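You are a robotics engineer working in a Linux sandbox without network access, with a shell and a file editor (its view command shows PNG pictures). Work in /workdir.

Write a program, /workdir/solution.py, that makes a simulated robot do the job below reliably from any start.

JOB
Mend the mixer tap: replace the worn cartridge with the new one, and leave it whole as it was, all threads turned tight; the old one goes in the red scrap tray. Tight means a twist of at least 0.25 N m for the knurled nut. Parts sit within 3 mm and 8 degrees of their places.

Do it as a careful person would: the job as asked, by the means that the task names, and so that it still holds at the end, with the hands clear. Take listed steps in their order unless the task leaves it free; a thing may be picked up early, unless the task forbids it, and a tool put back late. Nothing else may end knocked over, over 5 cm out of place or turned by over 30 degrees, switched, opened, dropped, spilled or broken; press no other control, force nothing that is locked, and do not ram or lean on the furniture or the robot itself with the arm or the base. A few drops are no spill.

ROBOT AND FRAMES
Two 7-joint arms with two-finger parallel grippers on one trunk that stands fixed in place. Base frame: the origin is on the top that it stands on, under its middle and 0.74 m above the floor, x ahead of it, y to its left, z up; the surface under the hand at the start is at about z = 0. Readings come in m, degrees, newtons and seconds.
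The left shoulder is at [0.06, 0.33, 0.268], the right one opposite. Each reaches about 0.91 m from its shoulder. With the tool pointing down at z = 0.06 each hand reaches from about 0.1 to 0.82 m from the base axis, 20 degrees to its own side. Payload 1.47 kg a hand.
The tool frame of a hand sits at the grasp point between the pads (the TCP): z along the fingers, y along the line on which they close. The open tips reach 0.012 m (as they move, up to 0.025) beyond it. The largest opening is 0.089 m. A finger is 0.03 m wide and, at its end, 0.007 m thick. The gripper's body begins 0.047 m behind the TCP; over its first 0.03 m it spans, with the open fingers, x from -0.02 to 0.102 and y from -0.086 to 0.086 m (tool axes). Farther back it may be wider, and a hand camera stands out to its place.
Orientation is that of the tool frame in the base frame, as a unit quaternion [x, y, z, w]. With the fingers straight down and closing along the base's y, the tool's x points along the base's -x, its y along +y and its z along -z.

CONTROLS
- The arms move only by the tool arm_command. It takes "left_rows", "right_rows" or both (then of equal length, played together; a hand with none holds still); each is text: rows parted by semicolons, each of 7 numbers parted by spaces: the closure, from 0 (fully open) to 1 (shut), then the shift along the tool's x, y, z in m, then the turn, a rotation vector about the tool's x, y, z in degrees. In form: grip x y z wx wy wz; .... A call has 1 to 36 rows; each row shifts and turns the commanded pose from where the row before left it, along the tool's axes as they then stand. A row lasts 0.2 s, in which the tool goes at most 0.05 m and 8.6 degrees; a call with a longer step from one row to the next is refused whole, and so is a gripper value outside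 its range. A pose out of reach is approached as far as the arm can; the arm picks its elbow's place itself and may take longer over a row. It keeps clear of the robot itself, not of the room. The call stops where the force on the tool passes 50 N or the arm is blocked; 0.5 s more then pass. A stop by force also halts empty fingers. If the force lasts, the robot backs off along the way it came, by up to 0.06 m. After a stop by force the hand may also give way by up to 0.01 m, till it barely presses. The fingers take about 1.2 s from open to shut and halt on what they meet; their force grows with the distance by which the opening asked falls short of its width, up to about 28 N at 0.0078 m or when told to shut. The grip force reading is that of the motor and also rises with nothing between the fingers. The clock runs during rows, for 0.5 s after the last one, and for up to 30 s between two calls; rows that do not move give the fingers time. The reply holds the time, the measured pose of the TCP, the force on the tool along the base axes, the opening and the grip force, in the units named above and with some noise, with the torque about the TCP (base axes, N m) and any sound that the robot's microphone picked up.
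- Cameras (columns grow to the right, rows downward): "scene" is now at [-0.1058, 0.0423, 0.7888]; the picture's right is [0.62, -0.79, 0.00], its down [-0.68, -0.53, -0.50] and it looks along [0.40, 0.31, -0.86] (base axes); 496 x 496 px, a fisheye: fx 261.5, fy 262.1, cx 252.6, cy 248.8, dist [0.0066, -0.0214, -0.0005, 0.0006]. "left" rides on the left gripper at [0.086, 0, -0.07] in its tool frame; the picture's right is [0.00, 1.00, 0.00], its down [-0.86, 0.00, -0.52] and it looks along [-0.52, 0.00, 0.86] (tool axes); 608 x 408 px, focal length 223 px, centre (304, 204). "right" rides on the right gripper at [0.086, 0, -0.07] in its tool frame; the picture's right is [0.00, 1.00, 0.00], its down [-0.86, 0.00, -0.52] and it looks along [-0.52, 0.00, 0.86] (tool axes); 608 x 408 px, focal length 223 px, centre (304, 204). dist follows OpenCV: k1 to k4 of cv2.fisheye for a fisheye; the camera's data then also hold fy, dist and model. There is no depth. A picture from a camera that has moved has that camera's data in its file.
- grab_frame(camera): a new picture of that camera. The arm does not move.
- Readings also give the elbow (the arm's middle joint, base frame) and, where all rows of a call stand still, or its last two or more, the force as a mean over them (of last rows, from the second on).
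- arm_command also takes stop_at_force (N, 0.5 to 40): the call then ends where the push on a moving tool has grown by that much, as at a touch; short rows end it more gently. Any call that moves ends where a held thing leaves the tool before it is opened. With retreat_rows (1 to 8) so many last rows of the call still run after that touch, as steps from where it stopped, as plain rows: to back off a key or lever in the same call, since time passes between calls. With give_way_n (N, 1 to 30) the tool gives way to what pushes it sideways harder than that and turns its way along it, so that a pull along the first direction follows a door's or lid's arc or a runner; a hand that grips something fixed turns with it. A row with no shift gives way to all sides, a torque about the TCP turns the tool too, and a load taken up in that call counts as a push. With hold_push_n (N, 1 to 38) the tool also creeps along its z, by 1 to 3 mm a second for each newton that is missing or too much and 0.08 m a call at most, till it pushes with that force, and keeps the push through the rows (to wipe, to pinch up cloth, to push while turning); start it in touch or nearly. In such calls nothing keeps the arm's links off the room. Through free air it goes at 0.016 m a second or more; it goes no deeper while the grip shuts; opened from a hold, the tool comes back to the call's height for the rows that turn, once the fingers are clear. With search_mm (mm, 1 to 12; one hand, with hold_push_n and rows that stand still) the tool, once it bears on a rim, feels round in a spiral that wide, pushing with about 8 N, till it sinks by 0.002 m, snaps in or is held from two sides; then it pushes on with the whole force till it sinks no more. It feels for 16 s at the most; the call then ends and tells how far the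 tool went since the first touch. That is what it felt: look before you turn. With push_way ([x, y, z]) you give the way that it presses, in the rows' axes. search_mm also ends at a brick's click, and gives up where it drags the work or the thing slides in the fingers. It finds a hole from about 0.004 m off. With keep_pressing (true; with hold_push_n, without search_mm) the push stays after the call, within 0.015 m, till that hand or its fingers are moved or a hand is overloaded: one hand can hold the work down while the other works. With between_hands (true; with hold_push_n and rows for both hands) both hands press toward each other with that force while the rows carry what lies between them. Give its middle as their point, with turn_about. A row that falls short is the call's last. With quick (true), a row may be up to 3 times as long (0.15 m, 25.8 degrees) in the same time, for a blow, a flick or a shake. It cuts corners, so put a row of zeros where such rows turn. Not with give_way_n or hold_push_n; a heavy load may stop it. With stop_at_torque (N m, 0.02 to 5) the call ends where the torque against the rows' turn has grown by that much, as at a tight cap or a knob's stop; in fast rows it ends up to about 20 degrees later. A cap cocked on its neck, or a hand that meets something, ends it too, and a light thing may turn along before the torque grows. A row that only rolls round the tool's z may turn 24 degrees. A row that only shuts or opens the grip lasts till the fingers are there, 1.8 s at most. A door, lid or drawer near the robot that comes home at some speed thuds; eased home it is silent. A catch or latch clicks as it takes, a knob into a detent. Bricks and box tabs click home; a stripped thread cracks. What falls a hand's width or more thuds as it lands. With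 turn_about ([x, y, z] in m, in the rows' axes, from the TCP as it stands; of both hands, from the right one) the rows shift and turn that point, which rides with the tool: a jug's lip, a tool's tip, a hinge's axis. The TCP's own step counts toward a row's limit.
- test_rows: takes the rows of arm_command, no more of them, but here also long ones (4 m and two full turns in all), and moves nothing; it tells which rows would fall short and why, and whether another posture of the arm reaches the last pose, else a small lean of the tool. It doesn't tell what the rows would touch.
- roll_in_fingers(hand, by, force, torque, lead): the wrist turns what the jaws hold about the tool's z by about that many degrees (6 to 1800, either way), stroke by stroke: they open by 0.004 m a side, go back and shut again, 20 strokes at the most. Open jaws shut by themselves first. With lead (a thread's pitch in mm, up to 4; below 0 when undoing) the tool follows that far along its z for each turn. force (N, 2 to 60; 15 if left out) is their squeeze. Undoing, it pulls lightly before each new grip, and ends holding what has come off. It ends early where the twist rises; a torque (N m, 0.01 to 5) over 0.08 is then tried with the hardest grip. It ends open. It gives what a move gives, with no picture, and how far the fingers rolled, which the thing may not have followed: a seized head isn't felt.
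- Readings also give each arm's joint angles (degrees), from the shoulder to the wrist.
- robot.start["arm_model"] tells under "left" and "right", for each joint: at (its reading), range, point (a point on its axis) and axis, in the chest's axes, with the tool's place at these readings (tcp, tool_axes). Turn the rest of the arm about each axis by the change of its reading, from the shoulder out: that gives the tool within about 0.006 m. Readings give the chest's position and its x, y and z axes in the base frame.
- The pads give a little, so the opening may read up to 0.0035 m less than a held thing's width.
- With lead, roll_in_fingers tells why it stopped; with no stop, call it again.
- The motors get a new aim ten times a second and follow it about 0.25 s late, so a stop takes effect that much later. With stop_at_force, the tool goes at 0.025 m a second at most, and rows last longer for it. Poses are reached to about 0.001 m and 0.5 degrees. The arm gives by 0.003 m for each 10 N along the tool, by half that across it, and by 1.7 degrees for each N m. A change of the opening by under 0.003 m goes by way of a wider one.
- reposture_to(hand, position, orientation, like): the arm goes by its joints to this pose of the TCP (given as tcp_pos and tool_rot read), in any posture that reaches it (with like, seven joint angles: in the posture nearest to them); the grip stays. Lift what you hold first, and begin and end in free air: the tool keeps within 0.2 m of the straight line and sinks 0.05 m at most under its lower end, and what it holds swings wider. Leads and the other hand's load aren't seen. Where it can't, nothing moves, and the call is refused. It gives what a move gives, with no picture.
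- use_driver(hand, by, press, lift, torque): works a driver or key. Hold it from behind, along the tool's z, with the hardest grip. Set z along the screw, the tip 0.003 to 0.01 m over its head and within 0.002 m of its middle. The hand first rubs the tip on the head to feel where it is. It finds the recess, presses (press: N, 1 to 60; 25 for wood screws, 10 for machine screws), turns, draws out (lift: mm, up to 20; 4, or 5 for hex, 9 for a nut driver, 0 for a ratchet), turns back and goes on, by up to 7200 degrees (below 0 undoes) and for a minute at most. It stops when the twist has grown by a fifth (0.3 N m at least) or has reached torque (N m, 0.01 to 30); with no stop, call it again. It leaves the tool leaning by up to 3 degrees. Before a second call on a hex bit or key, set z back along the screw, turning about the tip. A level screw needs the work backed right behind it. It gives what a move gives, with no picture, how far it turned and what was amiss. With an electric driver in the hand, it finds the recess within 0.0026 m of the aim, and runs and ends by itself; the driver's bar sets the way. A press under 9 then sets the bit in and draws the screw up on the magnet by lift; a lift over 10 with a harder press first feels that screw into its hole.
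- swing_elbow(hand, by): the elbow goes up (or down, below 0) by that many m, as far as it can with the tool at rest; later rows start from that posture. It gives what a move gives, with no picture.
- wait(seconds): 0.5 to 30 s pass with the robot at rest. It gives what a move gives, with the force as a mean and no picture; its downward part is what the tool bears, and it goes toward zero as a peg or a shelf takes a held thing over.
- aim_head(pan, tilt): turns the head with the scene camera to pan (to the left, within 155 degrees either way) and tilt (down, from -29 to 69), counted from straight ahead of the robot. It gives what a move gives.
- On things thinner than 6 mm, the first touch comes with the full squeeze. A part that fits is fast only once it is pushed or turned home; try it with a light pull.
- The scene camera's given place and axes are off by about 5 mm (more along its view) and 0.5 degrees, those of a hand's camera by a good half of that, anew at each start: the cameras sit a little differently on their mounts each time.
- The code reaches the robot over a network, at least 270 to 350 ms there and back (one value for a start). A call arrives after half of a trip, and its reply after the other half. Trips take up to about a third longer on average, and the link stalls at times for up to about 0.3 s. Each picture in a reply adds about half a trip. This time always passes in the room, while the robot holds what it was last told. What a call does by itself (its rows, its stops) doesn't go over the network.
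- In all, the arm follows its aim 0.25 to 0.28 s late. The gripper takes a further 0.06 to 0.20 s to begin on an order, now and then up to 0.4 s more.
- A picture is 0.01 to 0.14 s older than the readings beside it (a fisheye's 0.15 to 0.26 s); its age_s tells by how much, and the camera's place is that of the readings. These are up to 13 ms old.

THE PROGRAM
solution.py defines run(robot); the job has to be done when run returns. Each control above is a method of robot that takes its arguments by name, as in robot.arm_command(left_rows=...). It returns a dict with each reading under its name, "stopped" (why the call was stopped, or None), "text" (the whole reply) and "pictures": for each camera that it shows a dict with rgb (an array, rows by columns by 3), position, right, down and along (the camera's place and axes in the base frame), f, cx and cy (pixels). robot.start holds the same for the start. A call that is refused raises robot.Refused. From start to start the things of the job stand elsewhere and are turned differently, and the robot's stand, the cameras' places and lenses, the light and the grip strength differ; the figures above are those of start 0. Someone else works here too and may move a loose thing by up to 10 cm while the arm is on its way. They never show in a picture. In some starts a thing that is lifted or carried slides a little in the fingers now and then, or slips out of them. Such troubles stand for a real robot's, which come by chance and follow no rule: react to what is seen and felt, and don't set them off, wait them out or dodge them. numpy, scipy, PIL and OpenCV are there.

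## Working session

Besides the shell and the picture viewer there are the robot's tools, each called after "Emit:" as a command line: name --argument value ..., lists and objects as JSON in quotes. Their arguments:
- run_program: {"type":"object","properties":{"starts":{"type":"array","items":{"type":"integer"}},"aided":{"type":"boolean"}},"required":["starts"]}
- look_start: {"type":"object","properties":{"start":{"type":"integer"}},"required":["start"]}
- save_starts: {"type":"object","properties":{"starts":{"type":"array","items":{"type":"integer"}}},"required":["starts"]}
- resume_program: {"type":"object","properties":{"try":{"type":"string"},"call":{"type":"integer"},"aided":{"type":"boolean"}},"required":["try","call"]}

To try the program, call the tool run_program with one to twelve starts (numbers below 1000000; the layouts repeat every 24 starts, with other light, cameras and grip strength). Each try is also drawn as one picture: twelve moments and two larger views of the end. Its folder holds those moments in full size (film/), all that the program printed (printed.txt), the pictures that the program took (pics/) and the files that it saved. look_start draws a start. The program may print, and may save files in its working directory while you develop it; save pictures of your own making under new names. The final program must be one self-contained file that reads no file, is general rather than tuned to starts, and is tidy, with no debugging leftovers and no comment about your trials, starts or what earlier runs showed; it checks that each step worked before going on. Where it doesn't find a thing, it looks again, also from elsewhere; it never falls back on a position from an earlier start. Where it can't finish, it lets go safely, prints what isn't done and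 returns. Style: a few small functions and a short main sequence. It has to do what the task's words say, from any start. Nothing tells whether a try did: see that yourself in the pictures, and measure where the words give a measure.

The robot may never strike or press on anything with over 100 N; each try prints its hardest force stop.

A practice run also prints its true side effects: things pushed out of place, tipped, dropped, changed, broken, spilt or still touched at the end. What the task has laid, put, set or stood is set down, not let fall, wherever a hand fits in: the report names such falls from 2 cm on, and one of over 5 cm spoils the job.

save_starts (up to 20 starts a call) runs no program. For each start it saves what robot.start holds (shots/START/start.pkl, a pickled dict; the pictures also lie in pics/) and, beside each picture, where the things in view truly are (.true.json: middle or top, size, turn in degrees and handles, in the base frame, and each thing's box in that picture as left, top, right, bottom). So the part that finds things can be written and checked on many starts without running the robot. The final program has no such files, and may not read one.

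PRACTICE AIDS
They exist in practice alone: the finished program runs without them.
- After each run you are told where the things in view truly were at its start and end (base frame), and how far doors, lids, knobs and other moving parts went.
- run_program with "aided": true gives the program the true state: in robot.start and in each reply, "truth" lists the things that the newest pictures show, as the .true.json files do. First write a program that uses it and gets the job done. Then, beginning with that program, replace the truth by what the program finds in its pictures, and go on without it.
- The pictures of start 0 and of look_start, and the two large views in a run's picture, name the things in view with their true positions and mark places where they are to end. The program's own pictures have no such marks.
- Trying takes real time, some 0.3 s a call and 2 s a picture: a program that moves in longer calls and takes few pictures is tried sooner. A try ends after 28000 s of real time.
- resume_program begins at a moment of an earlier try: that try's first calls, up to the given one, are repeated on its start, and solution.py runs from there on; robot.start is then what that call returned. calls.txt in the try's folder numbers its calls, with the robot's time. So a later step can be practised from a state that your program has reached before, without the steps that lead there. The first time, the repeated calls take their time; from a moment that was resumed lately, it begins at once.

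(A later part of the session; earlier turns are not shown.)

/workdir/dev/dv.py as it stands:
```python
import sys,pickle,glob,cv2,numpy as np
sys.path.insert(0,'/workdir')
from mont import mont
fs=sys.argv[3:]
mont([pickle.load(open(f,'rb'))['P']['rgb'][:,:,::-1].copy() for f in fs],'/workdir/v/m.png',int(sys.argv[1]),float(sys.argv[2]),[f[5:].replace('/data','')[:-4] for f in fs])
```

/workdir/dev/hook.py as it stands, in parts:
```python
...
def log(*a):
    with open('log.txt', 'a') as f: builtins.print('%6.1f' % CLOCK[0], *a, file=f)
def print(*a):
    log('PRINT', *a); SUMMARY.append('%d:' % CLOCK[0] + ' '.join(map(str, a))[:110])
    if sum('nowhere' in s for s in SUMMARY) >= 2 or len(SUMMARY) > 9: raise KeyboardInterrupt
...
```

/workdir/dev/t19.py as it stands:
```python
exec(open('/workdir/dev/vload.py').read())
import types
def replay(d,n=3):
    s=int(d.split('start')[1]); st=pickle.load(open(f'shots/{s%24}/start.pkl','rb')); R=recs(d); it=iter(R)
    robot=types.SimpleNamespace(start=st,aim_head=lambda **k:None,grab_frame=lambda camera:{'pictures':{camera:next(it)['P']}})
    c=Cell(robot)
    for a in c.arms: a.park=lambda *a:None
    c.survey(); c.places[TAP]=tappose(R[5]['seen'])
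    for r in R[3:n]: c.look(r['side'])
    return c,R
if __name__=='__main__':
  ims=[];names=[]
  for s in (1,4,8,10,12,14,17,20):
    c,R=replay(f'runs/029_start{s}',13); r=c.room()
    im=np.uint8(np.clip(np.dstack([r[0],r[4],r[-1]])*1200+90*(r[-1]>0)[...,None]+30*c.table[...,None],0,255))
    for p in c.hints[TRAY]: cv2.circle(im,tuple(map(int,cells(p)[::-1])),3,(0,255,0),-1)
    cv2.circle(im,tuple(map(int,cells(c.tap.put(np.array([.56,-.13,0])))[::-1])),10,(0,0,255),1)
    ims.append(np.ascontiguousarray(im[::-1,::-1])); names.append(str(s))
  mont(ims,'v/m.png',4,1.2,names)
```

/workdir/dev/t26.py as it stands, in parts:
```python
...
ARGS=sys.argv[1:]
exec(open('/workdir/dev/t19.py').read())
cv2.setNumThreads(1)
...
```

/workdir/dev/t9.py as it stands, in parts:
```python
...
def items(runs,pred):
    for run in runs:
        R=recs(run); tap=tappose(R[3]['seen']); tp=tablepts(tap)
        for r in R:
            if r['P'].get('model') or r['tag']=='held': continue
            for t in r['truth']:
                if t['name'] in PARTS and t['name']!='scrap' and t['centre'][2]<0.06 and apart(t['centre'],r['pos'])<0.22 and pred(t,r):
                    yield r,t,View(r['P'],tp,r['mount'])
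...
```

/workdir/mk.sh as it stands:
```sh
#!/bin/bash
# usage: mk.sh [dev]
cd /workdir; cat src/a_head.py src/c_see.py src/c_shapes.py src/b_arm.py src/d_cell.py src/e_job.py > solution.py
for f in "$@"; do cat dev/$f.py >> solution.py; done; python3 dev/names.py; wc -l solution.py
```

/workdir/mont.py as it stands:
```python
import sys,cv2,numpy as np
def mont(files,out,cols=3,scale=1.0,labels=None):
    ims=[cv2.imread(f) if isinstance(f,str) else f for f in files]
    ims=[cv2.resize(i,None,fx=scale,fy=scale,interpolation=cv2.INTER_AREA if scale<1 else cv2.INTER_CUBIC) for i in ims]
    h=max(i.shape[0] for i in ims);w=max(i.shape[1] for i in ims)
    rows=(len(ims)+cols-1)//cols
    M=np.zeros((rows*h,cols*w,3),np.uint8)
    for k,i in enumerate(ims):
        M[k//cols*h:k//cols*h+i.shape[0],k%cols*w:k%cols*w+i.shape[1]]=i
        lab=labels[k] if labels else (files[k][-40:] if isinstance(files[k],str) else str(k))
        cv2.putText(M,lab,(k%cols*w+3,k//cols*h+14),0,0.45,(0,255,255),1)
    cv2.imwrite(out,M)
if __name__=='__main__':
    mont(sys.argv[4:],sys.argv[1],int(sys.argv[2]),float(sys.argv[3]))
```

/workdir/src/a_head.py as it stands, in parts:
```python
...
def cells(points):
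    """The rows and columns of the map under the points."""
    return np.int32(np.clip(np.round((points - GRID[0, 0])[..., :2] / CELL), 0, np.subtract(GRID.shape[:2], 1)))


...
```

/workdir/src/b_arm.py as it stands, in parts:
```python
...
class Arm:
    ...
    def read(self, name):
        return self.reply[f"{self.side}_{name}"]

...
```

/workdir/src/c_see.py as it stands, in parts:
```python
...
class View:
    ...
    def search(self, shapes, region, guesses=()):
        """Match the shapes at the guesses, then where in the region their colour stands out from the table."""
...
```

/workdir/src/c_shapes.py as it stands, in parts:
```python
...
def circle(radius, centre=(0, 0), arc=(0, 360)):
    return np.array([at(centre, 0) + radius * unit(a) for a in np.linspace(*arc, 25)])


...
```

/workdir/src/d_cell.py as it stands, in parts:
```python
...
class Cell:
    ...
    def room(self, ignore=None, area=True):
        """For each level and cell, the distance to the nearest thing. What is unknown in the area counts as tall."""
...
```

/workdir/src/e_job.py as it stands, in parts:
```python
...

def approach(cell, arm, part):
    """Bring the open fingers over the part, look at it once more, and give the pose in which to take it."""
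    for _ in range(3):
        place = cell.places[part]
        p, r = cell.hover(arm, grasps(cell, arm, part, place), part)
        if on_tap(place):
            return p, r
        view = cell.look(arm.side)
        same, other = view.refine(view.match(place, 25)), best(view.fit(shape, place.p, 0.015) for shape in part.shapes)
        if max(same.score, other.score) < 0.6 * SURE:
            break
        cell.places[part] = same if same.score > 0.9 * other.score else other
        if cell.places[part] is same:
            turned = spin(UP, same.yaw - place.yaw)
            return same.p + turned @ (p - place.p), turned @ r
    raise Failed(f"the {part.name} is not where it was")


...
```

```bash
cd /workdir; for r in 034_start87 030_start14 033_start62; do echo == $r; grep -n -B7 -A1 "slipped" runs/$r/log.txt | cut -c1-130 | tail -9; grep "TAP score" runs/$r/log.txt | cut -c1-100; done; python3 - <<'EOF'
import re,glob,numpy as np
num=lambda s:np.array(re.search(r'\[([^\]]*)\]',s).group(1).replace(',',' ').split(),float)
out=[]
for d in glob.glob('/workdir/runs/034_*'):
    L=[l for l in open(d+'/log.txt').read().split('\n') if ' lean ' in l]
    for a,b in zip(L,L[1:]):
        if 'reposture' in b and a.split()[2]==b.split()[2]:
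            w=float(re.search(r' w (\S+)',b).group(1)); dh=abs((float(re.search(r' h (\S+)',b).group(1))-float(re.search(r' h (\S+)',a).group(1))+180)%360-180)
            out.append((np.linalg.norm(num(a)-num(b)),float(b.split()[0])-float(a.split()[0]),w,dh,d[-7:]))
held=[o for o in out if 0.02<o[2]<0.056]
print(len(held))
for o in sorted(held)[::4]: print('%.2f m %.1f s w %.3f dh %.0f %s'%o)
print(np.percentile([o[0] for o in held],[10,25,50,75,90,100]))
EOF
```

```text
== 034_start87
389- 702.1    move l [0.2718, 0.2292, 0.0255] h -29.8 lean 0.3 F [-0.1, -0.5, -0.3] T [-0.02, 0.03, 0.02] w 0.0887 J [ 25 -17   0 
390- 704.5    fingers l [0.2717, 0.2291, 0.0254] h -29.8 lean 0.3 F [-0.02, 0.05, 0.31] T [0.03, -0.01, 0.0] w 0.054 J [ 25 -17   
391- 706.4    move l [0.272, 0.2287, 0.0556] h -29.8 lean 0.3 F [-0.5, -0.9, -1.4] T [-0.03, -0.01, -0.01] w 0.054 J [ 25 -27   0 
392- 706.4 LOOK 42 held
393- 706.4 HELD trim dome in tool [-0.2 -0.4 25.6] centre [-0.2 -0.3 11.6] yaw err -83.0 tilt 0 tilt (0, 0)
394- 709.5    move l [0.272, 0.2275, 0.2301] h -29.8 lean 0.4 F [-0.4, -0.2, -0.3] T [0.01, 0.03, -0.01] w 0.0533 J [ 25 -49   0 1
395- 712.0    reposture_to l [0.5623, 0.0739, 0.2403] h -27.2 lean 0.9 F [0.1, -0.4, -1.9] T [-0.06, 0.02, 0.01] w 0.0001 J [24 18
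396: 712.0 PRINT fit trim dome: the trim dome slipped from the fingers
397- 713.6    fingers l [0.5626, 0.0745, 0.2428] h -27.2 lean 0.7 F [-0.11, -0.06, -0.08] T [0.01, 0.01, 0.0] w 0.0322 J [24 18  3
  94.1 TAP score 0.22 shape 0 at [0.5805 0.0645 0.    ] err [ 0.5 -0.5] yaw -0.3 fitter left mount [
== 030_start14
397- 666.5    move l [0.1877, 0.3093, 0.0289] h -29.9 lean 30.5 F [0.0, -0.5, 0.2] T [0.04, -0.01, 0.01] w 0.0888 J [ 10 -14   8 1
398- 668.9    fingers l [0.1878, 0.3092, 0.029] h -29.9 lean 30.4 F [0.08, -0.06, 0.35] T [-0.04, 0.03, 0.02] w 0.054 J [ 10 -14  
399- 671.3    move l [0.2316, 0.2849, 0.0585] h -29.9 lean 30.4 F [-1.4, -0.5, 0.5] T [0.01, 0.0, 0.02] w 0.054 J [ 11 -11   9 161
400- 671.3 LOOK 49 held
401- 671.3 HELD trim dome in tool [10.6  0.4 28. ] centre [ 3.   0.5 15.1] yaw err 124.0 tilt 179 tilt (-30, 0)
402- 674.3    move l [0.2301, 0.2837, 0.2293] h -30.0 lean 0.4 F [-0.6, 0.3, -0.1] T [-0.01, 0.01, 0.04] w 0.054 J [ 13 -67   1 16
403- 676.9    reposture_to l [0.2704, -0.1273, 0.2342] h -65.4 lean 1.0 F [-0.4, 0.1, -0.1] T [0.0, -0.06, 0.01] w 0.0001 J [ 57  
404: 676.9 PRINT aside trim dome: the trim dome slipped from the fingers
405- 679.0    move l [0.2719, -0.1263, 0.3518] h -65.3 lean 0.1 F [-0.4, -0.2, 0.0] T [0.0, -0.01, -0.02] w 0.0001 J [56  5  8 90 
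  63.4 TAP score 0.19 shape 0 at [ 0.1145 -0.1303  0.    ] err [-0.5 -0.3] yaw -0.3 fitter right mou
== 033_start62
549- 988.7    fingers r [0.1891, -0.0571, 0.0362] h 0.6 lean 29.8 F [1.52, -0.42, 4.06] T [-0.39, -0.01, 0.07] w 0.0369 J [ 58   6
550- 991.2    move r [0.2369, -0.0574, 0.0623] h 0.6 lean 30.0 F [0.4, 0.5, -1.1] T [-0.01, -0.01, -0.02] w 0.0366 J [ 55   6 -10 
551- 991.2 LOOK 55 held
552- 991.2 HELD handle in tool [13.3  0.9 44.6] centre [ 1.6 32.4 27.3] yaw err -177.0 tilt 175 tilt (60, 0)
553- 994.3    move r [0.2368, -0.0574, 0.2] h 0.6 lean 30.0 F [0.3, -0.7, -0.9] T [0.0, -0.01, -0.02] w 0.0366 J [ 58  -9 -15 131 
554- 996.5    move r [0.2369, -0.0589, 0.3503] h 0.7 lean 0.0 F [-0.4, 0.7, 1.0] T [0.02, 0.06, -0.05] w 0.0366 J [ 59 -29  -1 124
555- 999.7    reposture_to r [0.2743, -0.4491, 0.3542] h 26.6 lean 0.4 F [-0.6, -0.7, 0.8] T [-0.01, -0.05, 0.0] w 0.0 J [-25 -45 
556: 999.7 PRINT fit handle: the handle slipped from the fingers
557-1000.7    fingers r [0.2756, -0.4477, 0.3528] h 26.8 lean 0.4 F [0.2, 0.12, 0.29] T [-0.04, -0.03, -0.02] w 0.0 J [-25 -45  -2
  86.2 TAP score 0.16 shape 0 at [ 0.1152 -0.131   0.    ] err [ 0.2 -1. ] yaw 0.0 fitter right moun
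150
0.00 m 1.3 s w 0.032 dh 15 start81
0.00 m 2.2 s w 0.032 dh 61 start88
0.00 m 3.5 s w 0.032 dh 134 start73
0.00 m 2.9 s w 0.032 dh 91 start90
0.00 m 2.5 s w 0.032 dh 75 start84
0.00 m 2.0 s w 0.032 dh 45 start88
0.02 m 1.4 s w 0.036 dh 16 start79
0.04 m 7.4 s w 0.024 dh 104 start80
0.06 m 1.3 s w 0.024 dh 10 start87
0.10 m 6.3 s w 0.024 dh 71 start84
0.13 m 2.6 s w 0.024 dh 90 start78
0.14 m 2.1 s w 0.048 dh 72 start73
0.15 m 1.4 s w 0.024 dh 15 start87
0.15 m 1.8 s w 0.024 dh 37 start95
0.16 m 8.1 s w 0.024 dh 112 start87
0.16 m 8.2 s w 0.024 dh 112 start85
0.17 m 4.3 s w 0.024 dh 136 start78
0.18 m 1.3 s w 0.048 dh 18 start81
0.19 m 2.0 s w 0.047 dh 27 start87
0.20 m 4.8 s w 0.047 dh 128 start95
0.20 m 1.9 s w 0.053 dh 40 start90
0.20 m 2.0 s w 0.054 dh 10 start78
0.21 m 1.9 s w 0.036 dh 62 start87
0.22 m 2.0 s w 0.036 dh 22 start84
0.28 m 1.7 s w 0.036 dh 54 start81
0.28 m 2.3 s w 0.054 dh 59 start75
0.29 m 2.1 s w 0.053 dh 49 start80
0.29 m 2.4 s w 0.053 dh 65 start95
0.29 m 3.3 s w 0.054 dh 127 start81
0.29 m 2.9 s w 0.053 dh 97 start87
0.30 m 2.8 s w 0.036 dh 81 start90
0.30 m 2.7 s w 0.036 dh 101 start79
0.33 m 2.8 s w 0.047 dh 33 start90
0.35 m 2.8 s w 0.047 dh 33 start79
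0.42 m 2.5 s w 0.024 dh 82 start81
0.42 m 2.6 s w 0.024 dh 97 start79
0.46 m 3.0 s w 0.024 dh 22 start88
0.54 m 3.4 s w 0.024 dh 10 start80
[0.00156154 0.12304406 0.19493364 0.29325783 0.41141527 0.82746546]
```

```bash
cd /workdir; cat dev/exp3.py; cat > dev/t28.py <<'EOF'
__name__='x'
exec(open('/workdir/dev/t19.py').read())
ims=[];names=[]
for s in (87,88,80,84):
    c,R=replay(f'runs/034_start{s}',13); r=c.room()
    im=np.uint8(np.clip(np.dstack([r[0],r[4],r[-1]])*1200+90*(r[-1]>0)[...,None]+30*c.table[...,None],0,255))
    for n,t in R[-12]['seen'].items(): cv2.circle(im,tuple(map(int,cells(np.array(t.get('centre',t.get('top'))))[::-1])),3,(0,0,255),-1)
    for q in R:
        if q['tag']=='approach': cv2.circle(im,tuple(map(int,cells(q['pos'])[::-1])),2,(0,160,0),-1)
    for a in c.arms: cv2.circle(im,tuple(map(int,cells(a.shoulder)[::-1])),4,(255,0,0),-1)
    ims.append(np.ascontiguousarray(im[::-1,::-1])); names.append(str(s))
mont(ims,'v/m.png',2,2,names)
EOF
python3 dev/t28.py
```

```text
# ======== experiment: the real job, with parts let fall at random moments of the carrying
RNG, PLAN = [None], {}
_pick, _call = pick, Arm.call
def pick(cell, arm, part):
    PLAN.clear(); PLAN['armed'] = RNG[0].random() < RATE and COUNT[0] < MOST; PLAN['at'] = RNG[0].uniform(0.004, 0.5) if not NEAR else RNG[0].uniform(0.004, 0.09 if on_tap(cell.places[part]) else 0.05); PLAN['tap'] = cell.tap.p
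    return _pick(cell, arm, part)
def call(self, control, **k):
    key = self.side + '_rows'
    if self.hold and PLAN.get('armed') and control in ('arm_command', 'reposture_to') and 'hold_push_n' not in k and (not NEAR or apart(self.pos, PLAN['tap']) < 0.01):
        if control == 'arm_command':
            rows = k[key].split(';'); steps = np.cumsum([np.linalg.norm(np.array(r.split(), float)[1:4]) for r in rows])
            far = steps[-1] * (steps[-1] > 0.02)
        else: far = 0.5 * np.linalg.norm(self.pos - k['position'])
        if PLAN['at'] < far:
            if control == 'arm_command': _call(self, control, **{**k, key: ';'.join(rows[:int(np.searchsorted(steps, PLAN['at'])) + 1])})
            else:
                self.robot.arm_command(**self.text(self.rows(self.pos + (np.array(k['position']) - self.pos) * PLAN['at'] / far, self.rot, 0.035)))
            if NEAR:
                PLAN['armed'] = False; self.nudge()
                if self.pos[2] - self.hold.part.grip > self.hold.part.entry + 0.004: self.play([[*RNG[0].uniform(-0.003, 0.003, 2), -0.004, *RNG[0].uniform(-5, 5, 3)]] * 3)
            PLAN['armed'] = False; COUNT[0] += 1; g = 1 - (self.read('width') + 0.008) / OPENING
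            self.robot.arm_command(**{key: '%f 0 0 0 0 0 0; %f 0 0 0 0 0 0; %f 0 0 0 0 0 0' % (g, g, g)})
            return _call(self, 'arm_command', **{key: '1 0 0 0 0 0 0'})
        PLAN['at'] -= far
    return _call(self, control, **k)
Arm.call = call
RATE, MOST, COUNT, NEAR = 0.6, 6, [0], True
def print(*a):
    log('PRINT', *a); s = ' '.join(map(str, a))
    SUMMARY.append('%d:' % CLOCK[0] + (s.split(':')[0].replace('cartridge', '') + '!' if 'slipped' in s else s.split(': ')[-1][:60]))
    if sum('nowhere' in s for s in SUMMARY) >= 2 or len(SUMMARY) > 16: raise KeyboardInterrupt
_run0 = _run
def _run(robot):
    RNG[0] = np.random.default_rng(int(robot.start['pictures']['scene']['rgb'].sum())); _run0(robot)
```

View /workdir/v/m.png

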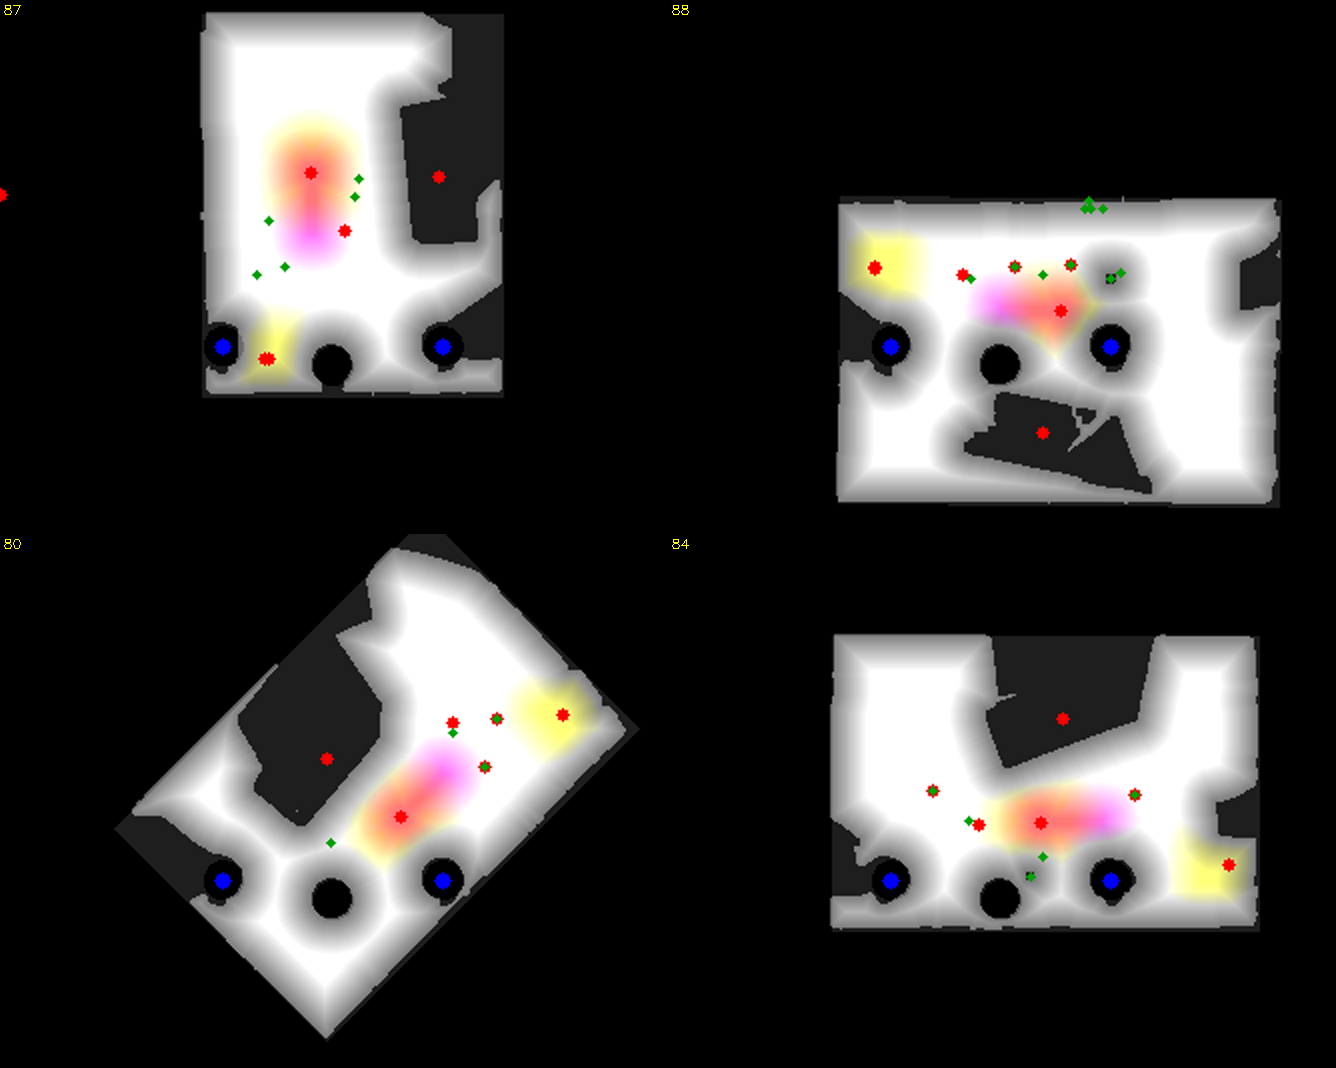

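```bash
cd /workdir; cp -r src dev/old/v32; ./mk.sh hook
```

```text
unused: ['b_unused']
1220 solution.py
```

Emit:
run_program --starts '[102,104,106,107,110,112,113,116,124,125,129,141]' --aided true

```text
start 102: the program ran to its end; ended at 1046 s after 460 calls; force stops 0; side effects: none; picture: runs/035_start102/film.png
truly, at the start (base frame, m): new cartridge middle [0.335, -0.205, 0.035], turned -132.0 degrees; tap handle middle [0.165, -0.148, 0.15], turned 90.0 degrees; trim dome middle [0.165, -0.18, 0.117], turned 90.0 degrees; scrap top [0.295, 0.38, 0.004], turned 86.0 degrees; red scrap tray middle [0.295, 0.38, 0.015], turned 86.0 degrees
truly, at the end (base frame, m): tap handle middle [0.165, -0.147, 0.15], turned 89.0 degrees; trim dome middle [0.165, -0.18, 0.117], turned 77.0 degrees; worn cartridge middle [0.308, 0.379, 0.021], turned 86.0 degrees; scrap top [0.296, 0.38, 0.004], turned 86.0 degrees
['tap err [0.  0.3] -0.2', '347:scrap worn cartridge: the worn cartridge slipped from the fingers', '510:scrap worn cartridge: the worn cartridge slipped from the fingers', '1045:The tap is mended.'] cpu 65 t 1045

start 104: the program ran to its end; ended at 1032 s after 455 calls; force stops 0; side effects: none; picture: runs/035_start104/film.png
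truly, at the start (base frame, m): new cartridge middle [0.17, 0.006, 0.035], turned -15.0 degrees; tap handle middle [0.274, -0.224, 0.15], turned -45.0 degrees; trim dome middle [0.251, -0.202, 0.117], turned -45.0 degrees; scrap top [0.555, -0.69, 0.004], turned -49.0 degrees; leaflet middle [0.425, 0.023, 0.133], turned -40.0 degrees; red scrap tray middle [0.555, -0.69, 0.015], turned -49.0 degrees
truly, at the end (base frame, m): tap handle middle [0.273, -0.224, 0.15], turned -46.0 degrees; trim dome middle [0.251, -0.202, 0.117], turned 0.0 degrees; worn cartridge middle [0.555, -0.691, 0.039], turned 38.0 degrees; scrap top [0.555, -0.69, 0.004], turned -49.0 degrees
['tap err [0.8 0.8] 0.1', '121:remove handle: the handle slipped from the fingers', '714:fit handle: the handle slipped from the fingers', '793:fit handle: the handle is not where it was', '934:fit handle: the handle slipped from the fingers', '1032:The tap is mended.'] cpu 92 t 1032

start 106: the program ran to its end; ended at 715 s after 310 calls; force stops 0; side effects: none; picture: runs/035_start106/film.png
truly, at the start (base frame, m): new cartridge middle [0.118, -0.082, 0.035], turned 143.0 degrees; tap handle middle [0.115, 0.102, 0.15], turned 90.0 degrees; trim dome middle [0.115, 0.07, 0.117], turned 90.0 degrees; scrap top [0.245, 0.63, 0.004], turned 86.0 degrees
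truly, at the end (base frame, m): tap handle middle [0.115, 0.103, 0.15], turned 91.0 degrees; trim dome middle [0.115, 0.07, 0.117], turned -65.0 degrees
['tap err [-0.1 -0.2] -0.4', '715:The tap is mended.'] cpu 62 t 715

start 107: the program ran to its end; ended at 701 s after 323 calls; force stops 0; side effects: none; picture: runs/035_start107/film.png
truly, at the start (base frame, m): new cartridge middle [0.126, 0.066, 0.035], turned 99.0 degrees; tap handle middle [0.235, -0.152, 0.15], turned -90.0 degrees; trim dome middle [0.235, -0.12, 0.117], turned -90.0 degrees; scrap top [0.105, -0.68, 0.004], turned -94.0 degrees; leaflet middle [0.535, -0.245, 0.133], turned -78.0 degrees; red scrap tray middle [0.105, -0.68, 0.015], turned -94.0 degrees
truly, at the end (base frame, m): new cartridge middle [0.235, -0.119, 0.114], turned -89.0 degrees; tap handle middle [0.236, -0.152, 0.15], turned -89.0 degrees; trim dome middle [0.235, -0.12, 0.117], turned -120.0 degrees; worn cartridge middle [0.103, -0.68, 0.039], turned -128.0 degrees; scrap top [0.105, -0.68, 0.004], turned -94.0 degrees
['tap err [-0.2 -0. ] -0.0', '700:The tap is mended.'] cpu 41 t 700

start 110: the program ran to its end; ended at 906 s after 409 calls; force stops 0; side effects: none; picture: runs/035_start110/film.png
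truly, at the start (base frame, m): new cartridge middle [0.184, -0.313, 0.035], turned -112.0 degrees; tap handle middle [0.115, -0.098, 0.15], turned 90.0 degrees; trim dome middle [0.115, -0.13, 0.117], turned 90.0 degrees; scrap top [0.245, 0.43, 0.004], turned 86.0 degrees
truly, at the end (base frame, m): new cartridge middle [0.115, -0.129, 0.114], turned 90.0 degrees; tap handle middle [0.115, -0.097, 0.15], turned 90.0 degrees; knurled nut middle [0.115, -0.13, 0.113], turned -37.0 degrees; trim dome middle [0.115, -0.13, 0.117], turned 101.0 degrees; worn cartridge middle [0.244, 0.429, 0.039], turned -120.0 degrees; scrap top [0.245, 0.43, 0.004], turned 86.0 degrees
['tap err [-0.8  0.5] -0.1', '392:scrap worn cartridge: the worn cartridge is not where it was', '905:The tap is mended.'] cpu 76 t 905

start 112: the program ran to its end; ended at 857 s after 381 calls; force stops 0; side effects: none; picture: runs/035_start112/film.png
truly, at the start (base frame, m): new cartridge middle [0.255, -0.325, 0.035], turned -174.0 degrees; tap handle middle [0.165, -0.148, 0.15], turned 90.0 degrees; trim dome middle [0.165, -0.18, 0.117], turned 90.0 degrees; scrap top [0.295, 0.38, 0.004], turned 86.0 degrees
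truly, at the end (base frame, m): tap handle middle [0.164, -0.148, 0.15], turned 91.0 degrees; trim dome middle [0.165, -0.18, 0.117], turned 31.0 degrees; worn cartridge middle [0.292, 0.379, 0.039], turned 10.0 degrees; scrap top [0.295, 0.38, 0.004], turned 86.0 degrees
['tap err [-0.8  0.1] -0.1', '485:fit new cartridge: the new cartridge is not where it was', '856:The tap is mended.'] cpu 55 t 856

start 113: the program ran to its end; ended at 854 s after 406 calls; force stops 0; side effects: none; picture: runs/035_start113/film.png
truly, at the start (base frame, m): new cartridge middle [0.317, 0.132, 0.035], turned 178.0 degrees; tap handle middle [0.165, 0.152, 0.15], turned 90.0 degrees; trim dome middle [0.165, 0.12, 0.117], turned 90.0 degrees; scrap top [0.295, 0.68, 0.004], turned 86.0 degrees; red scrap tray middle [0.295, 0.68, 0.015], turned 86.0 degrees
truly, at the end (base frame, m): tap handle middle [0.165, 0.153, 0.15], turned 91.0 degrees; trim dome middle [0.165, 0.12, 0.117], turned 77.0 degrees
['tap err [-0.2 -0.3] -0.1', '699:fit trim dome: the trim dome is not where it was', '853:The tap is mended.'] cpu 55 t 853

start 116: the program ran to its end; ended at 1059 s after 474 calls; force stops 0; side effects: none; picture: runs/035_start116/film.png
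truly, at the start (base frame, m): new cartridge middle [0.311, 0.219, 0.035], turned 67.0 degrees; tap handle middle [0.185, -0.002, 0.15], turned -90.0 degrees; trim dome middle [0.185, 0.03, 0.117], turned -90.0 degrees; leaflet middle [0.533, 0.043, 0.133], turned -109.0 degrees
truly, at the end (base frame, m): tap handle middle [0.185, -0.002, 0.15], turned -90.0 degrees; trim dome middle [0.185, 0.03, 0.117], turned -79.0 degrees; worn cartridge middle [0.049, -0.531, 0.039], turned -16.0 degrees
['tap err [1.3 0. ] -0.0', '551:scrap worn cartridge: the scrap tray is nowhere to be seen', '1058:The tap is mended.'] cpu 107 t 1058

start 124: the program ran to its end; ended at 873 s after 403 calls; force stops 0; side effects: none; picture: runs/035_start124/film.png
truly, at the start (base frame, m): new cartridge middle [0.307, -0.24, 0.035], turned -2.0 degrees; tap handle middle [0.165, -0.148, 0.15], turned 90.0 degrees; trim dome middle [0.165, -0.18, 0.117], turned 90.0 degrees; scrap top [0.295, 0.38, 0.004], turned 86.0 degrees
truly, at the end (base frame, m): tap handle middle [0.164, -0.147, 0.15], turned 92.0 degrees; knurled nut middle [0.165, -0.18, 0.113], turned -46.0 degrees; trim dome middle [0.165, -0.18, 0.117], turned 90.0 degrees; worn cartridge middle [0.298, 0.384, 0.039], turned 82.0 degrees; scrap top [0.295, 0.38, 0.004], turned 86.0 degrees
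['tap err [-0.9  0. ] 0.1', '180:remove trim dome: the trim dome slipped from the fingers', '872:The tap is mended.'] cpu 69 t 872

start 125: the program ran to its end; ended at 776 s after 362 calls; force stops 0; side effects: none; picture: runs/035_start125/film.png
truly, at the start (base frame, m): new cartridge middle [0.199, 0.001, 0.035], turned -94.0 degrees; tap handle middle [0.274, -0.224, 0.15], turned -45.0 degrees; trim dome middle [0.251, -0.202, 0.117], turned -45.0 degrees; scrap top [0.555, -0.69, 0.004], turned -49.0 degrees; leaflet middle [0.508, -0.122, 0.133], turned -47.0 degrees
truly, at the end (base frame, m): new cartridge middle [0.251, -0.202, 0.114], turned -44.0 degrees; tap handle middle [0.274, -0.224, 0.15], turned -44.0 degrees; trim dome middle [0.251, -0.202, 0.117], turned 28.0 degrees; worn cartridge middle [0.555, -0.689, 0.039], turned 54.0 degrees; scrap top [0.555, -0.69, 0.004], turned -49.0 degrees
['tap err [0.5 1.2] 0.1', '776:The tap is mended.'] cpu 46 t 776

start 129: the program ran to its end; ended at 775 s after 347 calls; force stops 0; side effects: none; picture: runs/035_start129/film.png
truly, at the start (base frame, m): new cartridge middle [0.545, 0.217, 0.035], turned 96.0 degrees; tap handle middle [0.548, 0.065, 0.15], turned -180.0 degrees; trim dome middle [0.58, 0.065, 0.117], turned 180.0 degrees; scrap top [0.02, 0.195, 0.004], turned 176.0 degrees
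truly, at the end (base frame, m): tap handle middle [0.548, 0.065, 0.15], turned -180.0 degrees; trim dome middle [0.58, 0.065, 0.117], turned 42.0 degrees; worn cartridge middle [0.023, 0.204, 0.039], turned -152.0 degrees; scrap top [0.02, 0.195, 0.004], turned 176.0 degrees
['tap err [ 0.4 -0.2] 0.4', '775:The tap is mended.'] cpu 57 t 775

start 141: the program ran to its end; ended at 1159 s after 531 calls; force stops 0; side effects: none; picture: runs/035_start141/film.png
truly, at the start (base frame, m): new cartridge middle [0.154, -0.03, 0.035], turned -133.0 degrees; tap handle middle [0.235, -0.152, 0.15], turned -90.0 degrees; trim dome middle [0.235, -0.12, 0.117], turned -90.0 degrees; leaflet middle [0.589, -0.235, 0.133], turned -106.0 degrees
truly, at the end (base frame, m): tap handle middle [0.236, -0.152, 0.15], turned -89.0 degrees; trim dome middle [0.235, -0.12, 0.117], turned -163.0 degrees; worn cartridge middle [0.105, -0.68, 0.039], turned -133.0 degrees; scrap top [0.105, -0.68, 0.004], turned -94.0 degrees
['tap err [0.5 0.1] 0.2', '147:remove trim dome: the trim dome slipped from the fingers', '734:fit handle: the handle slipped from the fingers', '799:fit handle: the handle slipped from the fingers', '930:fit handle: the handle slipped from the fingers', '1159:The tap is mended.'] cpu 91 t 1159
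```

```bash
cd /workdir; grep -nE "SEARCH|PRINT|PICK|STEP|TAP|REFUSED|MOVED" runs/035_start116/log.txt | cut -c1-150 | head -70; for s in 110 112 113 104; do echo == $s; grep -B9 "not where" runs/035_start$s/log.txt | grep -E "FIT|MOVED|LOOK|SEARCH" | cut -c1-140; done
```

```text
8:  22.4 SEARCH tap score 0.27 shape 0 at [0.1873 0.0255 0.    ] err [ 2.3 -4.5] yaw 0.0
9:  22.4 SEARCH tap score 0.26 shape 0 at [0.1831 0.0276 0.    ] err [-1.9 -2.4] yaw 0.0
10:  22.4 SEARCH tap score 0.28 shape 0 at [0.1915 0.0272 0.    ] err [ 6.5 -2.8] yaw 0.5
11:  22.4 SEARCH scrap tray score 0.03 shape 0 at [-0.0355 -0.567   0.    ] err [-90.5 -37. ] yaw -146.0 STALE
12:  22.4 SEARCH scrap tray score 0.11 shape 0 at [ 0.0495 -0.5334  0.    ] err [-5.5 -3.4] yaw 179.3 STALE
13:  22.4 SEARCH scrap tray score 0.04 shape 0 at [-0.0167 -0.5419  0.    ] err [-71.7 -11.9] yaw -166.2 STALE
17:  34.1 SEARCH tap score 0.17 shape 0 at [0.1883 0.034  0.    ] err [3.3 4. ] yaw 2.3
54:  86.4 TAP score 0.17 shape 0 at [0.1863 0.03   0.    ] err [1.3 0. ] yaw -0.0 fitter left mount [ 0.5 -0.5 -6.8  2.8  4.3  5.2]
57:  90.9 SEARCH new cartridge score 0.24 shape 0 at [0.312  0.2196 0.    ] err [1.  0.6] yaw 2.4
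60:  95.0 SEARCH new cartridge score 0.34 shape 0 at [0.3119 0.2192 0.    ] err [0.9 0.2] yaw -1.4
61:  95.0 STEP inspect new cartridge True
62:  95.0 PICK handle left
84: 138.0 SEARCH handle score 0.44 shape 0 at [0.3338 0.3621 0.    ] err [ 0.1 -1.1] yaw 0.5
85: 138.0 STEP remove handle True
86: 138.0 PICK trim dome left
108: 186.9 SEARCH trim dome score 0.44 shape 0 at [0.3299 0.0806 0.    ] err [ 1.9 -0.4] yaw -62.0
109: 186.9 STEP remove trim dome True
110: 186.9 PICK knurled nut left
163: 298.2 SEARCH knurled nut score 0.57 shape 0 at [ 0.3169 -0.2144  0.    ] err [ 0.9 -0.4] yaw 85.0
164: 298.2 STEP remove knurled nut True
175: 314.5 SEARCH scrap tray score 0.23 shape 0 at [ 0.0507 -0.5322  0.    ] err [-4.3 -2.2] yaw 178.8
182: 317.6 SEARCH scrap tray score 0.12 shape 0 at [ 0.0524 -0.5211  0.    ] err [-2.6  8.9] yaw 179.8
189: 323.2 SEARCH scrap tray score 0.07 shape 0 at [ 0.0511 -0.5243  0.    ] err [-3.9  5.7] yaw 179.8
196: 328.3 SEARCH scrap tray score 0.06 shape 0 at [ 0.0546 -0.4746  0.    ] err [-0.4 55.4] yaw -177.4 STALE
207: 344.3 SEARCH scrap tray score 0.04 shape 0 at [0.1908 0.0349 0.    ] err [135.8 564.9] yaw -176.5 STALE
218: 361.4 SEARCH scrap tray score 0.04 shape 0 at [ 0.0912 -0.4768  0.    ] err [36.2 53.2] yaw 177.9 STALE
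229: 378.8 SEARCH scrap tray score 0.01 shape 0 at [ 0.5153 -0.038   0.    ] err [460.3 492. ] yaw 83.7 STALE
238: 387.5 SEARCH scrap tray score 0.02 shape 0 at [0.707  0.1896 0.    ] err [652.  719.6] yaw -175.1 STALE
247: 396.4 SEARCH scrap tray score 0.00 shape None at [0. 0. 0.] err [-55. 530.] yaw 94.0 STALE
254: 401.6 SEARCH scrap tray score 0.01 shape 0 at [0.1581 0.4486 0.    ] err [103.1 978.6] yaw -114.6 STALE
266: 421.3 SEARCH scrap tray score 0.00 shape 0 at [-0.0695 -0.4238  0.    ] err [-124.5  106.2] yaw 164.8 STALE
278: 441.0 SEARCH scrap tray score 0.01 shape 0 at [ 0.3271 -0.3712  0.    ] err [272.1 158.8] yaw -104.3
289: 458.2 SEARCH scrap tray score 0.03 shape 0 at [ 0.4291 -0.5819  0.    ] err [374.1 -51.9] yaw 94.0
300: 472.8 SEARCH scrap tray score 0.02 shape 0 at [-0.0217 -0.1076  0.    ] err [-76.7 422.4] yaw 87.0
307: 477.9 SEARCH scrap tray score 0.03 shape 0 at [ 0.1527 -0.1055  0.    ] err [ 97.7 424.5] yaw -176.9
318: 491.8 SEARCH scrap tray score 0.01 shape 0 at [ 0.501  -0.3916  0.    ] err [446.  138.4] yaw 177.0
325: 496.0 SEARCH scrap tray score 0.02 shape 0 at [ 0.459  -0.2133  0.    ] err [404.  316.7] yaw -105.7 STALE
336: 512.3 SEARCH scrap tray score 0.03 shape 0 at [0.3016 0.0227 0.    ] err [246.6 552.7] yaw 94.5 STALE
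348: 531.2 SEARCH scrap tray score 0.02 shape 0 at [ 0.6786 -0.5609  0.    ] err [623.6 -30.9] yaw 179.8
355: 535.7 SEARCH scrap tray score 0.01 shape 0 at [ 0.5922 -0.2492  0.    ] err [537.2 280.8] yaw 91.7
366: 551.5 SEARCH scrap tray score 0.02 shape 0 at [-0.0248  0.2114  0.    ] err [-79.8 741.4] yaw -97.7
367: 551.5 PRINT scrap worn cartridge: the scrap tray is nowhere to be seen
388: 584.5 SEARCH scrap tray score 0.02 shape 0 at [ 0.0779 -0.4489  0.    ] err [22.9 81.1] yaw 89.8 STALE
395: 589.8 SEARCH scrap tray score 0.34 shape 0 at [ 0.057  -0.5306  0.    ] err [ 2.  -0.6] yaw 179.8
396: 589.8 PICK worn cartridge right
416: 629.4 SEARCH scrap tray score 0.24 shape 0 at [ 0.0499 -0.5321  0.    ] err [-5.1 -2.1] yaw 178.4
432: 653.6 SEARCH scrap tray score 0.20 shape 0 at [ 0.0493 -0.5324  0.    ] err [-5.7 -2.4] yaw 178.8
438: 653.6 SEARCH worn cartridge score 0.29 shape 0 at [ 0.0366 -0.5338  0.    ] err [-12.4  -2.8] yaw 4.1
439: 653.6 STEP scrap worn cartridge True
451: 678.6 SEARCH new cartridge score 0.34 shape 0 at [0.3121 0.2193 0.    ] err [1.1 0.3] yaw -0.8
452: 678.6 PICK new cartridge left
485: 739.9 STEP fit new cartridge True
492: 746.9 SEARCH knurled nut score 0.56 shape 0 at [ 0.3168 -0.2144  0.    ] err [ 0.8 -0.4] yaw 85.0
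493: 746.9 PICK knurled nut left
578: 919.5 STEP fit knurled nut True
584: 924.6 SEARCH trim dome score 0.45 shape 0 at [0.3298 0.0808 0.    ] err [ 1.8 -0.2] yaw -62.0
585: 924.6 PICK trim dome left
617: 985.5 STEP fit trim dome True
622: 990.9 SEARCH handle score 0.44 shape 0 at [0.3342 0.3627 0.    ] err [ 0.4 -0.5] yaw 0.5
623: 990.9 PICK handle left
657:1050.1 STEP fit handle True
661:1058.7 STEP leave tap True
662:1058.7 PRINT The tap is mended.
== 110
 392.1 LOOK 20 approach
 392.1 MOVED worn cartridge [ 0.2513 -0.0817  0.    ] [ 0.326 -0.116  0.   ]
 392.1 FIT score 0.00 shape 0 at [ 0.2507 -0.0918  0.    ] err [-75.3  24.2] yaw -24.4
 392.1 FIT score 0.02 shape 1 at [ 0.2693 -0.0813  0.    ] err [-56.7  34.7] yaw -118.8
== 112
 474.0 SEARCH new cartridge score 0.32 shape 0 at [ 0.2543 -0.3247  0.    ] err [-0.7  0.3] yaw -1.0
 485.1 LOOK 30 approach
 485.1 MOVED new cartridge [ 0.2543 -0.3247  0.    ] [ 0.301 -0.358  0.   ]
 485.1 FIT score 0.00 shape 0 at [ 0.2372 -0.309   0.    ] err [-63.8  49. ] yaw 162.9
 485.1 FIT score 0.03 shape 1 at [ 0.2753 -0.3342  0.    ] err [-25.7  23.8] yaw 93.5
== 113
 688.6 SEARCH trim dome score 0.54 shape 0 at [0.2978 0.2769 0.    ] err [-0.2 -0.1] yaw -134.0
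 699.8 LOOK 33 approach
 699.8 MOVED trim dome [0.2978 0.2769 0.    ] [0.364 0.323 0.   ]
 699.8 FIT score 0.01 shape 0 at [0.292  0.2747 0.    ] err [-72.  -48.3] yaw -137.0
 699.8 FIT score 0.02 shape 1 at [0.3064 0.2583 0.    ] err [-57.6 -64.7] yaw -155.8
 699.8 FIT score 0.01 shape 2 at [0.3064 0.2665 0.    ] err [-57.6 -56.5] yaw -137.0
== 104
 793.9 LOOK 48 approach
 793.9 FIT score 0.11 shape 0 at [ 0.1981 -0.2802  0.    ] err [-17.1   3.7] yaw -75.9 tilt 90
 793.9 FIT score 0.20 shape 1 at [ 0.2225 -0.2959  0.    ] err [  7.3 -11.9] yaw -175.9 tilt 90
 793.9 FIT score 0.18 shape 2 at [ 0.2149 -0.2878  0.    ] err [-0.3 -3.9] yaw 168.8 tilt 90
 793.9 FIT score 0.10 shape 3 at [ 0.2036 -0.2848  0.    ] err [-11.6  -0.9] yaw -2.8 tilt 90
```

```bash
cd /workdir; grep -n "LOOK" runs/035_start116/log.txt | sed -n 18,26p; grep -n -B3 -A8 "LOOK 4[0-3] " runs/035_start116/log.txt | grep -E "LOOK|SEARCH"; python3 dev/dv.py 3 0.85 runs/035_start116/data/02[1-4]_*.pkl runs/035_start116/data/04[23]_*.pkl
```

```text
105: 186.9 LOOK 18 peek
149: 272.4 LOOK 19 held
159: 298.2 LOOK 20 peek
170: 314.5 LOOK 21 peek
177: 317.6 LOOK 22 peek
184: 323.2 LOOK 23 peek
191: 328.3 LOOK 24 peek
202: 344.3 LOOK 25 peek
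213: 361.4 LOOK 26 peek
348- 531.2 SEARCH scrap tray score 0.02 shape 0 at [ 0.6786 -0.5609  0.    ] err [623.6 -30.9] yaw 179.8
350: 535.7 LOOK 40 peek
355- 535.7 SEARCH scrap tray score 0.01 shape 0 at [ 0.5922 -0.2492  0.    ] err [537.2 280.8] yaw 91.7
361: 551.5 LOOK 41 peek
366- 551.5 SEARCH scrap tray score 0.02 shape 0 at [-0.0248  0.2114  0.    ] err [-79.8 741.4] yaw -97.7
376: 569.0 LOOK 42 pressed
383: 584.5 LOOK 43 peek
388- 584.5 SEARCH scrap tray score 0.02 shape 0 at [ 0.0779 -0.4489  0.    ] err [22.9 81.1] yaw 89.8 STALE
390- 589.8 LOOK 44 peek
```

View /workdir/v/m.png

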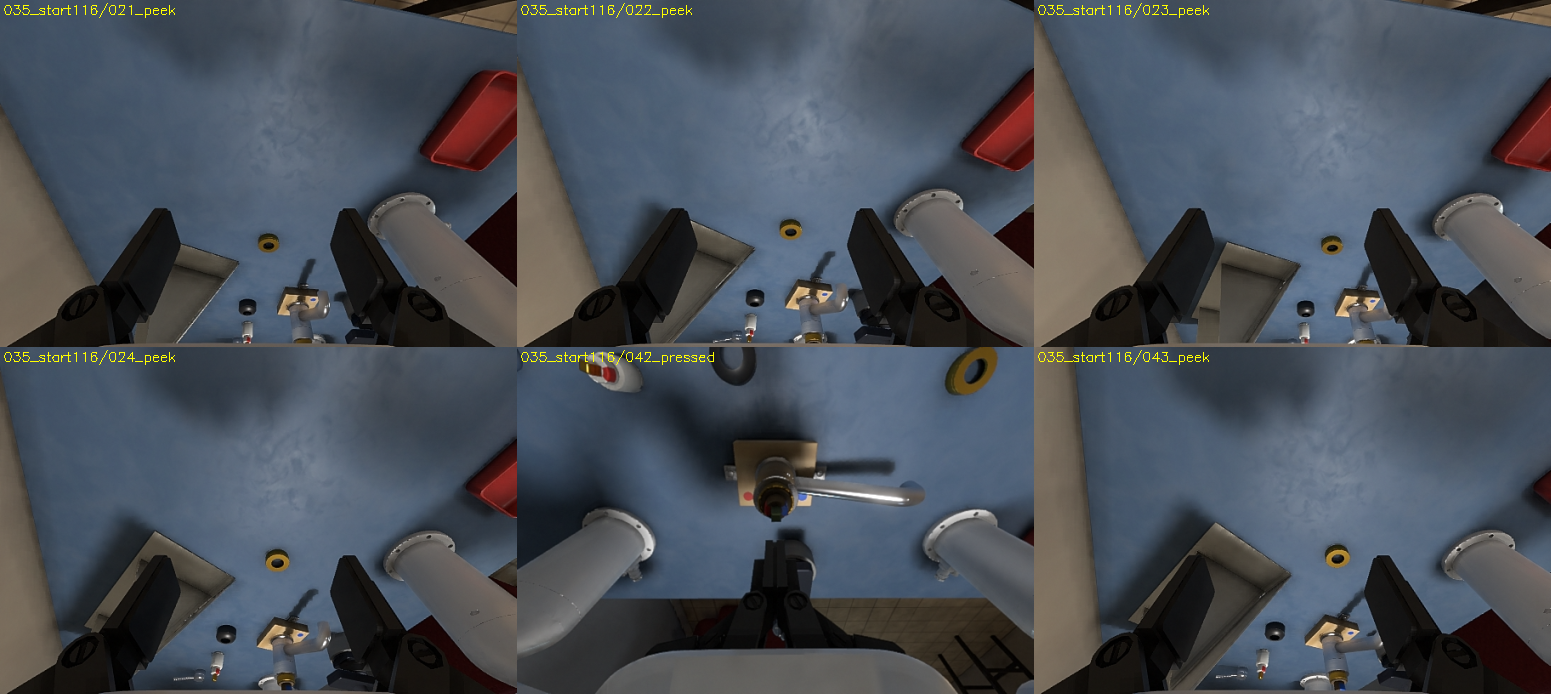

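```bash
cd /workdir; awk '$1>=714 && $1<=935' runs/035_start104/log.txt | grep -E "FIT|MOVED|LOOK|SEARCH|PICK|PRINT|HELD" | grep -v "FIT other" | cut -c1-150; python3 dev/dv.py 3 0.85 runs/035_start104/data/04[4-9]_*.pkl
```

```text
 714.4 PRINT fit handle: the handle slipped from the fingers
 725.2 LOOK 43 pressed
 730.1 LOOK 44 peek
 730.1 SEARCH handle score 0.34 shape 2 at [ 0.2124 -0.2891  0.    ] err [-2.8 -5.2] yaw 0.3 tilt 90
 737.2 LOOK 45 peek
 737.2 SEARCH handle score 0.30 shape 2 at [ 0.2126 -0.2886  0.    ] err [-2.6 -4.7] yaw 0.9 tilt 90
 737.2 PICK handle right
 754.3 LOOK 46 approach
 754.3 FIT score 0.11 shape 0 at [ 0.1985 -0.2803  0.    ] err [-16.7   3.7] yaw -76.2 tilt 90
 754.3 FIT score 0.21 shape 1 at [ 0.222  -0.2954  0.    ] err [  6.8 -11.4] yaw -176.2 tilt 90
 754.3 FIT score 0.19 shape 2 at [ 0.215  -0.2895  0.    ] err [-0.2 -5.6] yaw 177.2 tilt 90
 754.3 FIT score 0.11 shape 3 at [ 0.2087 -0.28    0.    ] err [-6.5  3.9] yaw -4.4 tilt 90
 773.7 LOOK 47 approach
 773.7 FIT score 0.13 shape 0 at [ 0.215  -0.2903  0.    ] err [-0.2 -6.3] yaw 23.4 tilt 90
 773.7 FIT score 0.14 shape 1 at [ 0.212  -0.2889  0.    ] err [-3.2 -4.9] yaw 0.3 tilt 90
 773.7 FIT score 0.25 shape 2 at [ 0.2121 -0.2881  0.    ] err [-3.  -4.2] yaw 0.6 tilt 90
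 773.7 FIT score 0.15 shape 3 at [ 0.2173 -0.2951  0.    ] err [  2.1 -11.2] yaw -159.7 tilt 90
 793.9 LOOK 48 approach
 793.9 FIT score 0.11 shape 0 at [ 0.1981 -0.2802  0.    ] err [-17.1   3.7] yaw -75.9 tilt 90
 793.9 FIT score 0.20 shape 1 at [ 0.2225 -0.2959  0.    ] err [  7.3 -11.9] yaw -175.9 tilt 90
 793.9 FIT score 0.18 shape 2 at [ 0.2149 -0.2878  0.    ] err [-0.3 -3.9] yaw 168.8 tilt 90
 793.9 FIT score 0.10 shape 3 at [ 0.2036 -0.2848  0.    ] err [-11.6  -0.9] yaw -2.8 tilt 90
 793.9 PRINT fit handle: the handle is not where it was
 808.5 LOOK 49 peek
 808.5 SEARCH handle score 0.31 shape 2 at [ 0.2127 -0.2895  0.    ] err [-2.5 -5.6] yaw 1.6 tilt 90
 808.5 PICK handle right
 843.0 LOOK 50 approach
 843.0 FIT score 0.10 shape 0 at [ 0.1977 -0.2803  0.    ] err [-17.5   3.7] yaw -75.9 tilt 90
 843.0 FIT score 0.21 shape 1 at [ 0.222  -0.2954  0.    ] err [  6.8 -11.4] yaw -175.6 tilt 90
 843.0 FIT score 0.22 shape 2 at [ 0.2132 -0.287   0.    ] err [-2.  -3.1] yaw -0.9 tilt 90
 843.0 FIT score 0.10 shape 3 at [ 0.203  -0.2849  0.    ] err [-12.2  -1. ] yaw -9.1 tilt 90
 861.4 LOOK 51 held
 861.4 HELD handle in tool [17.2 -5.2 58.3] centre [32.3 -4.7 21. ] yaw err 0.4 tilt 90 tilt (0, np.float64(55.0))
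 896.8 LOOK 52 peek
 896.8 SEARCH handle score 0.38 shape 0 at [ 0.4111 -0.4538  0.    ] err [ 0.9 -0.5] yaw -0.2
 896.8 PICK handle right
 911.8 LOOK 53 approach
 911.8 FIT score 0.38 shape 0 at [ 0.4112 -0.4519  0.    ] err [1.  1.4] yaw -0.6
 911.8 FIT score 0.15 shape 1 at [ 0.4088 -0.4581  0.    ] err [-1.4 -4.7] yaw 6.3
 911.8 FIT score 0.12 shape 2 at [ 0.4118 -0.4608  0.    ] err [ 1.6 -7.5] yaw -18.4
 911.8 FIT score 0.25 shape 3 at [ 0.4092 -0.456   0.    ] err [-1.  -2.7] yaw 178.8
 930.3 LOOK 54 held
 930.3 HELD handle in tool [ 1.1 -0.1 25. ] centre [-30.4   0.1   8. ] yaw err 0.1 tilt 0 tilt (0, 0)
 934.0 PRINT fit handle: the handle slipped from the fingers
```

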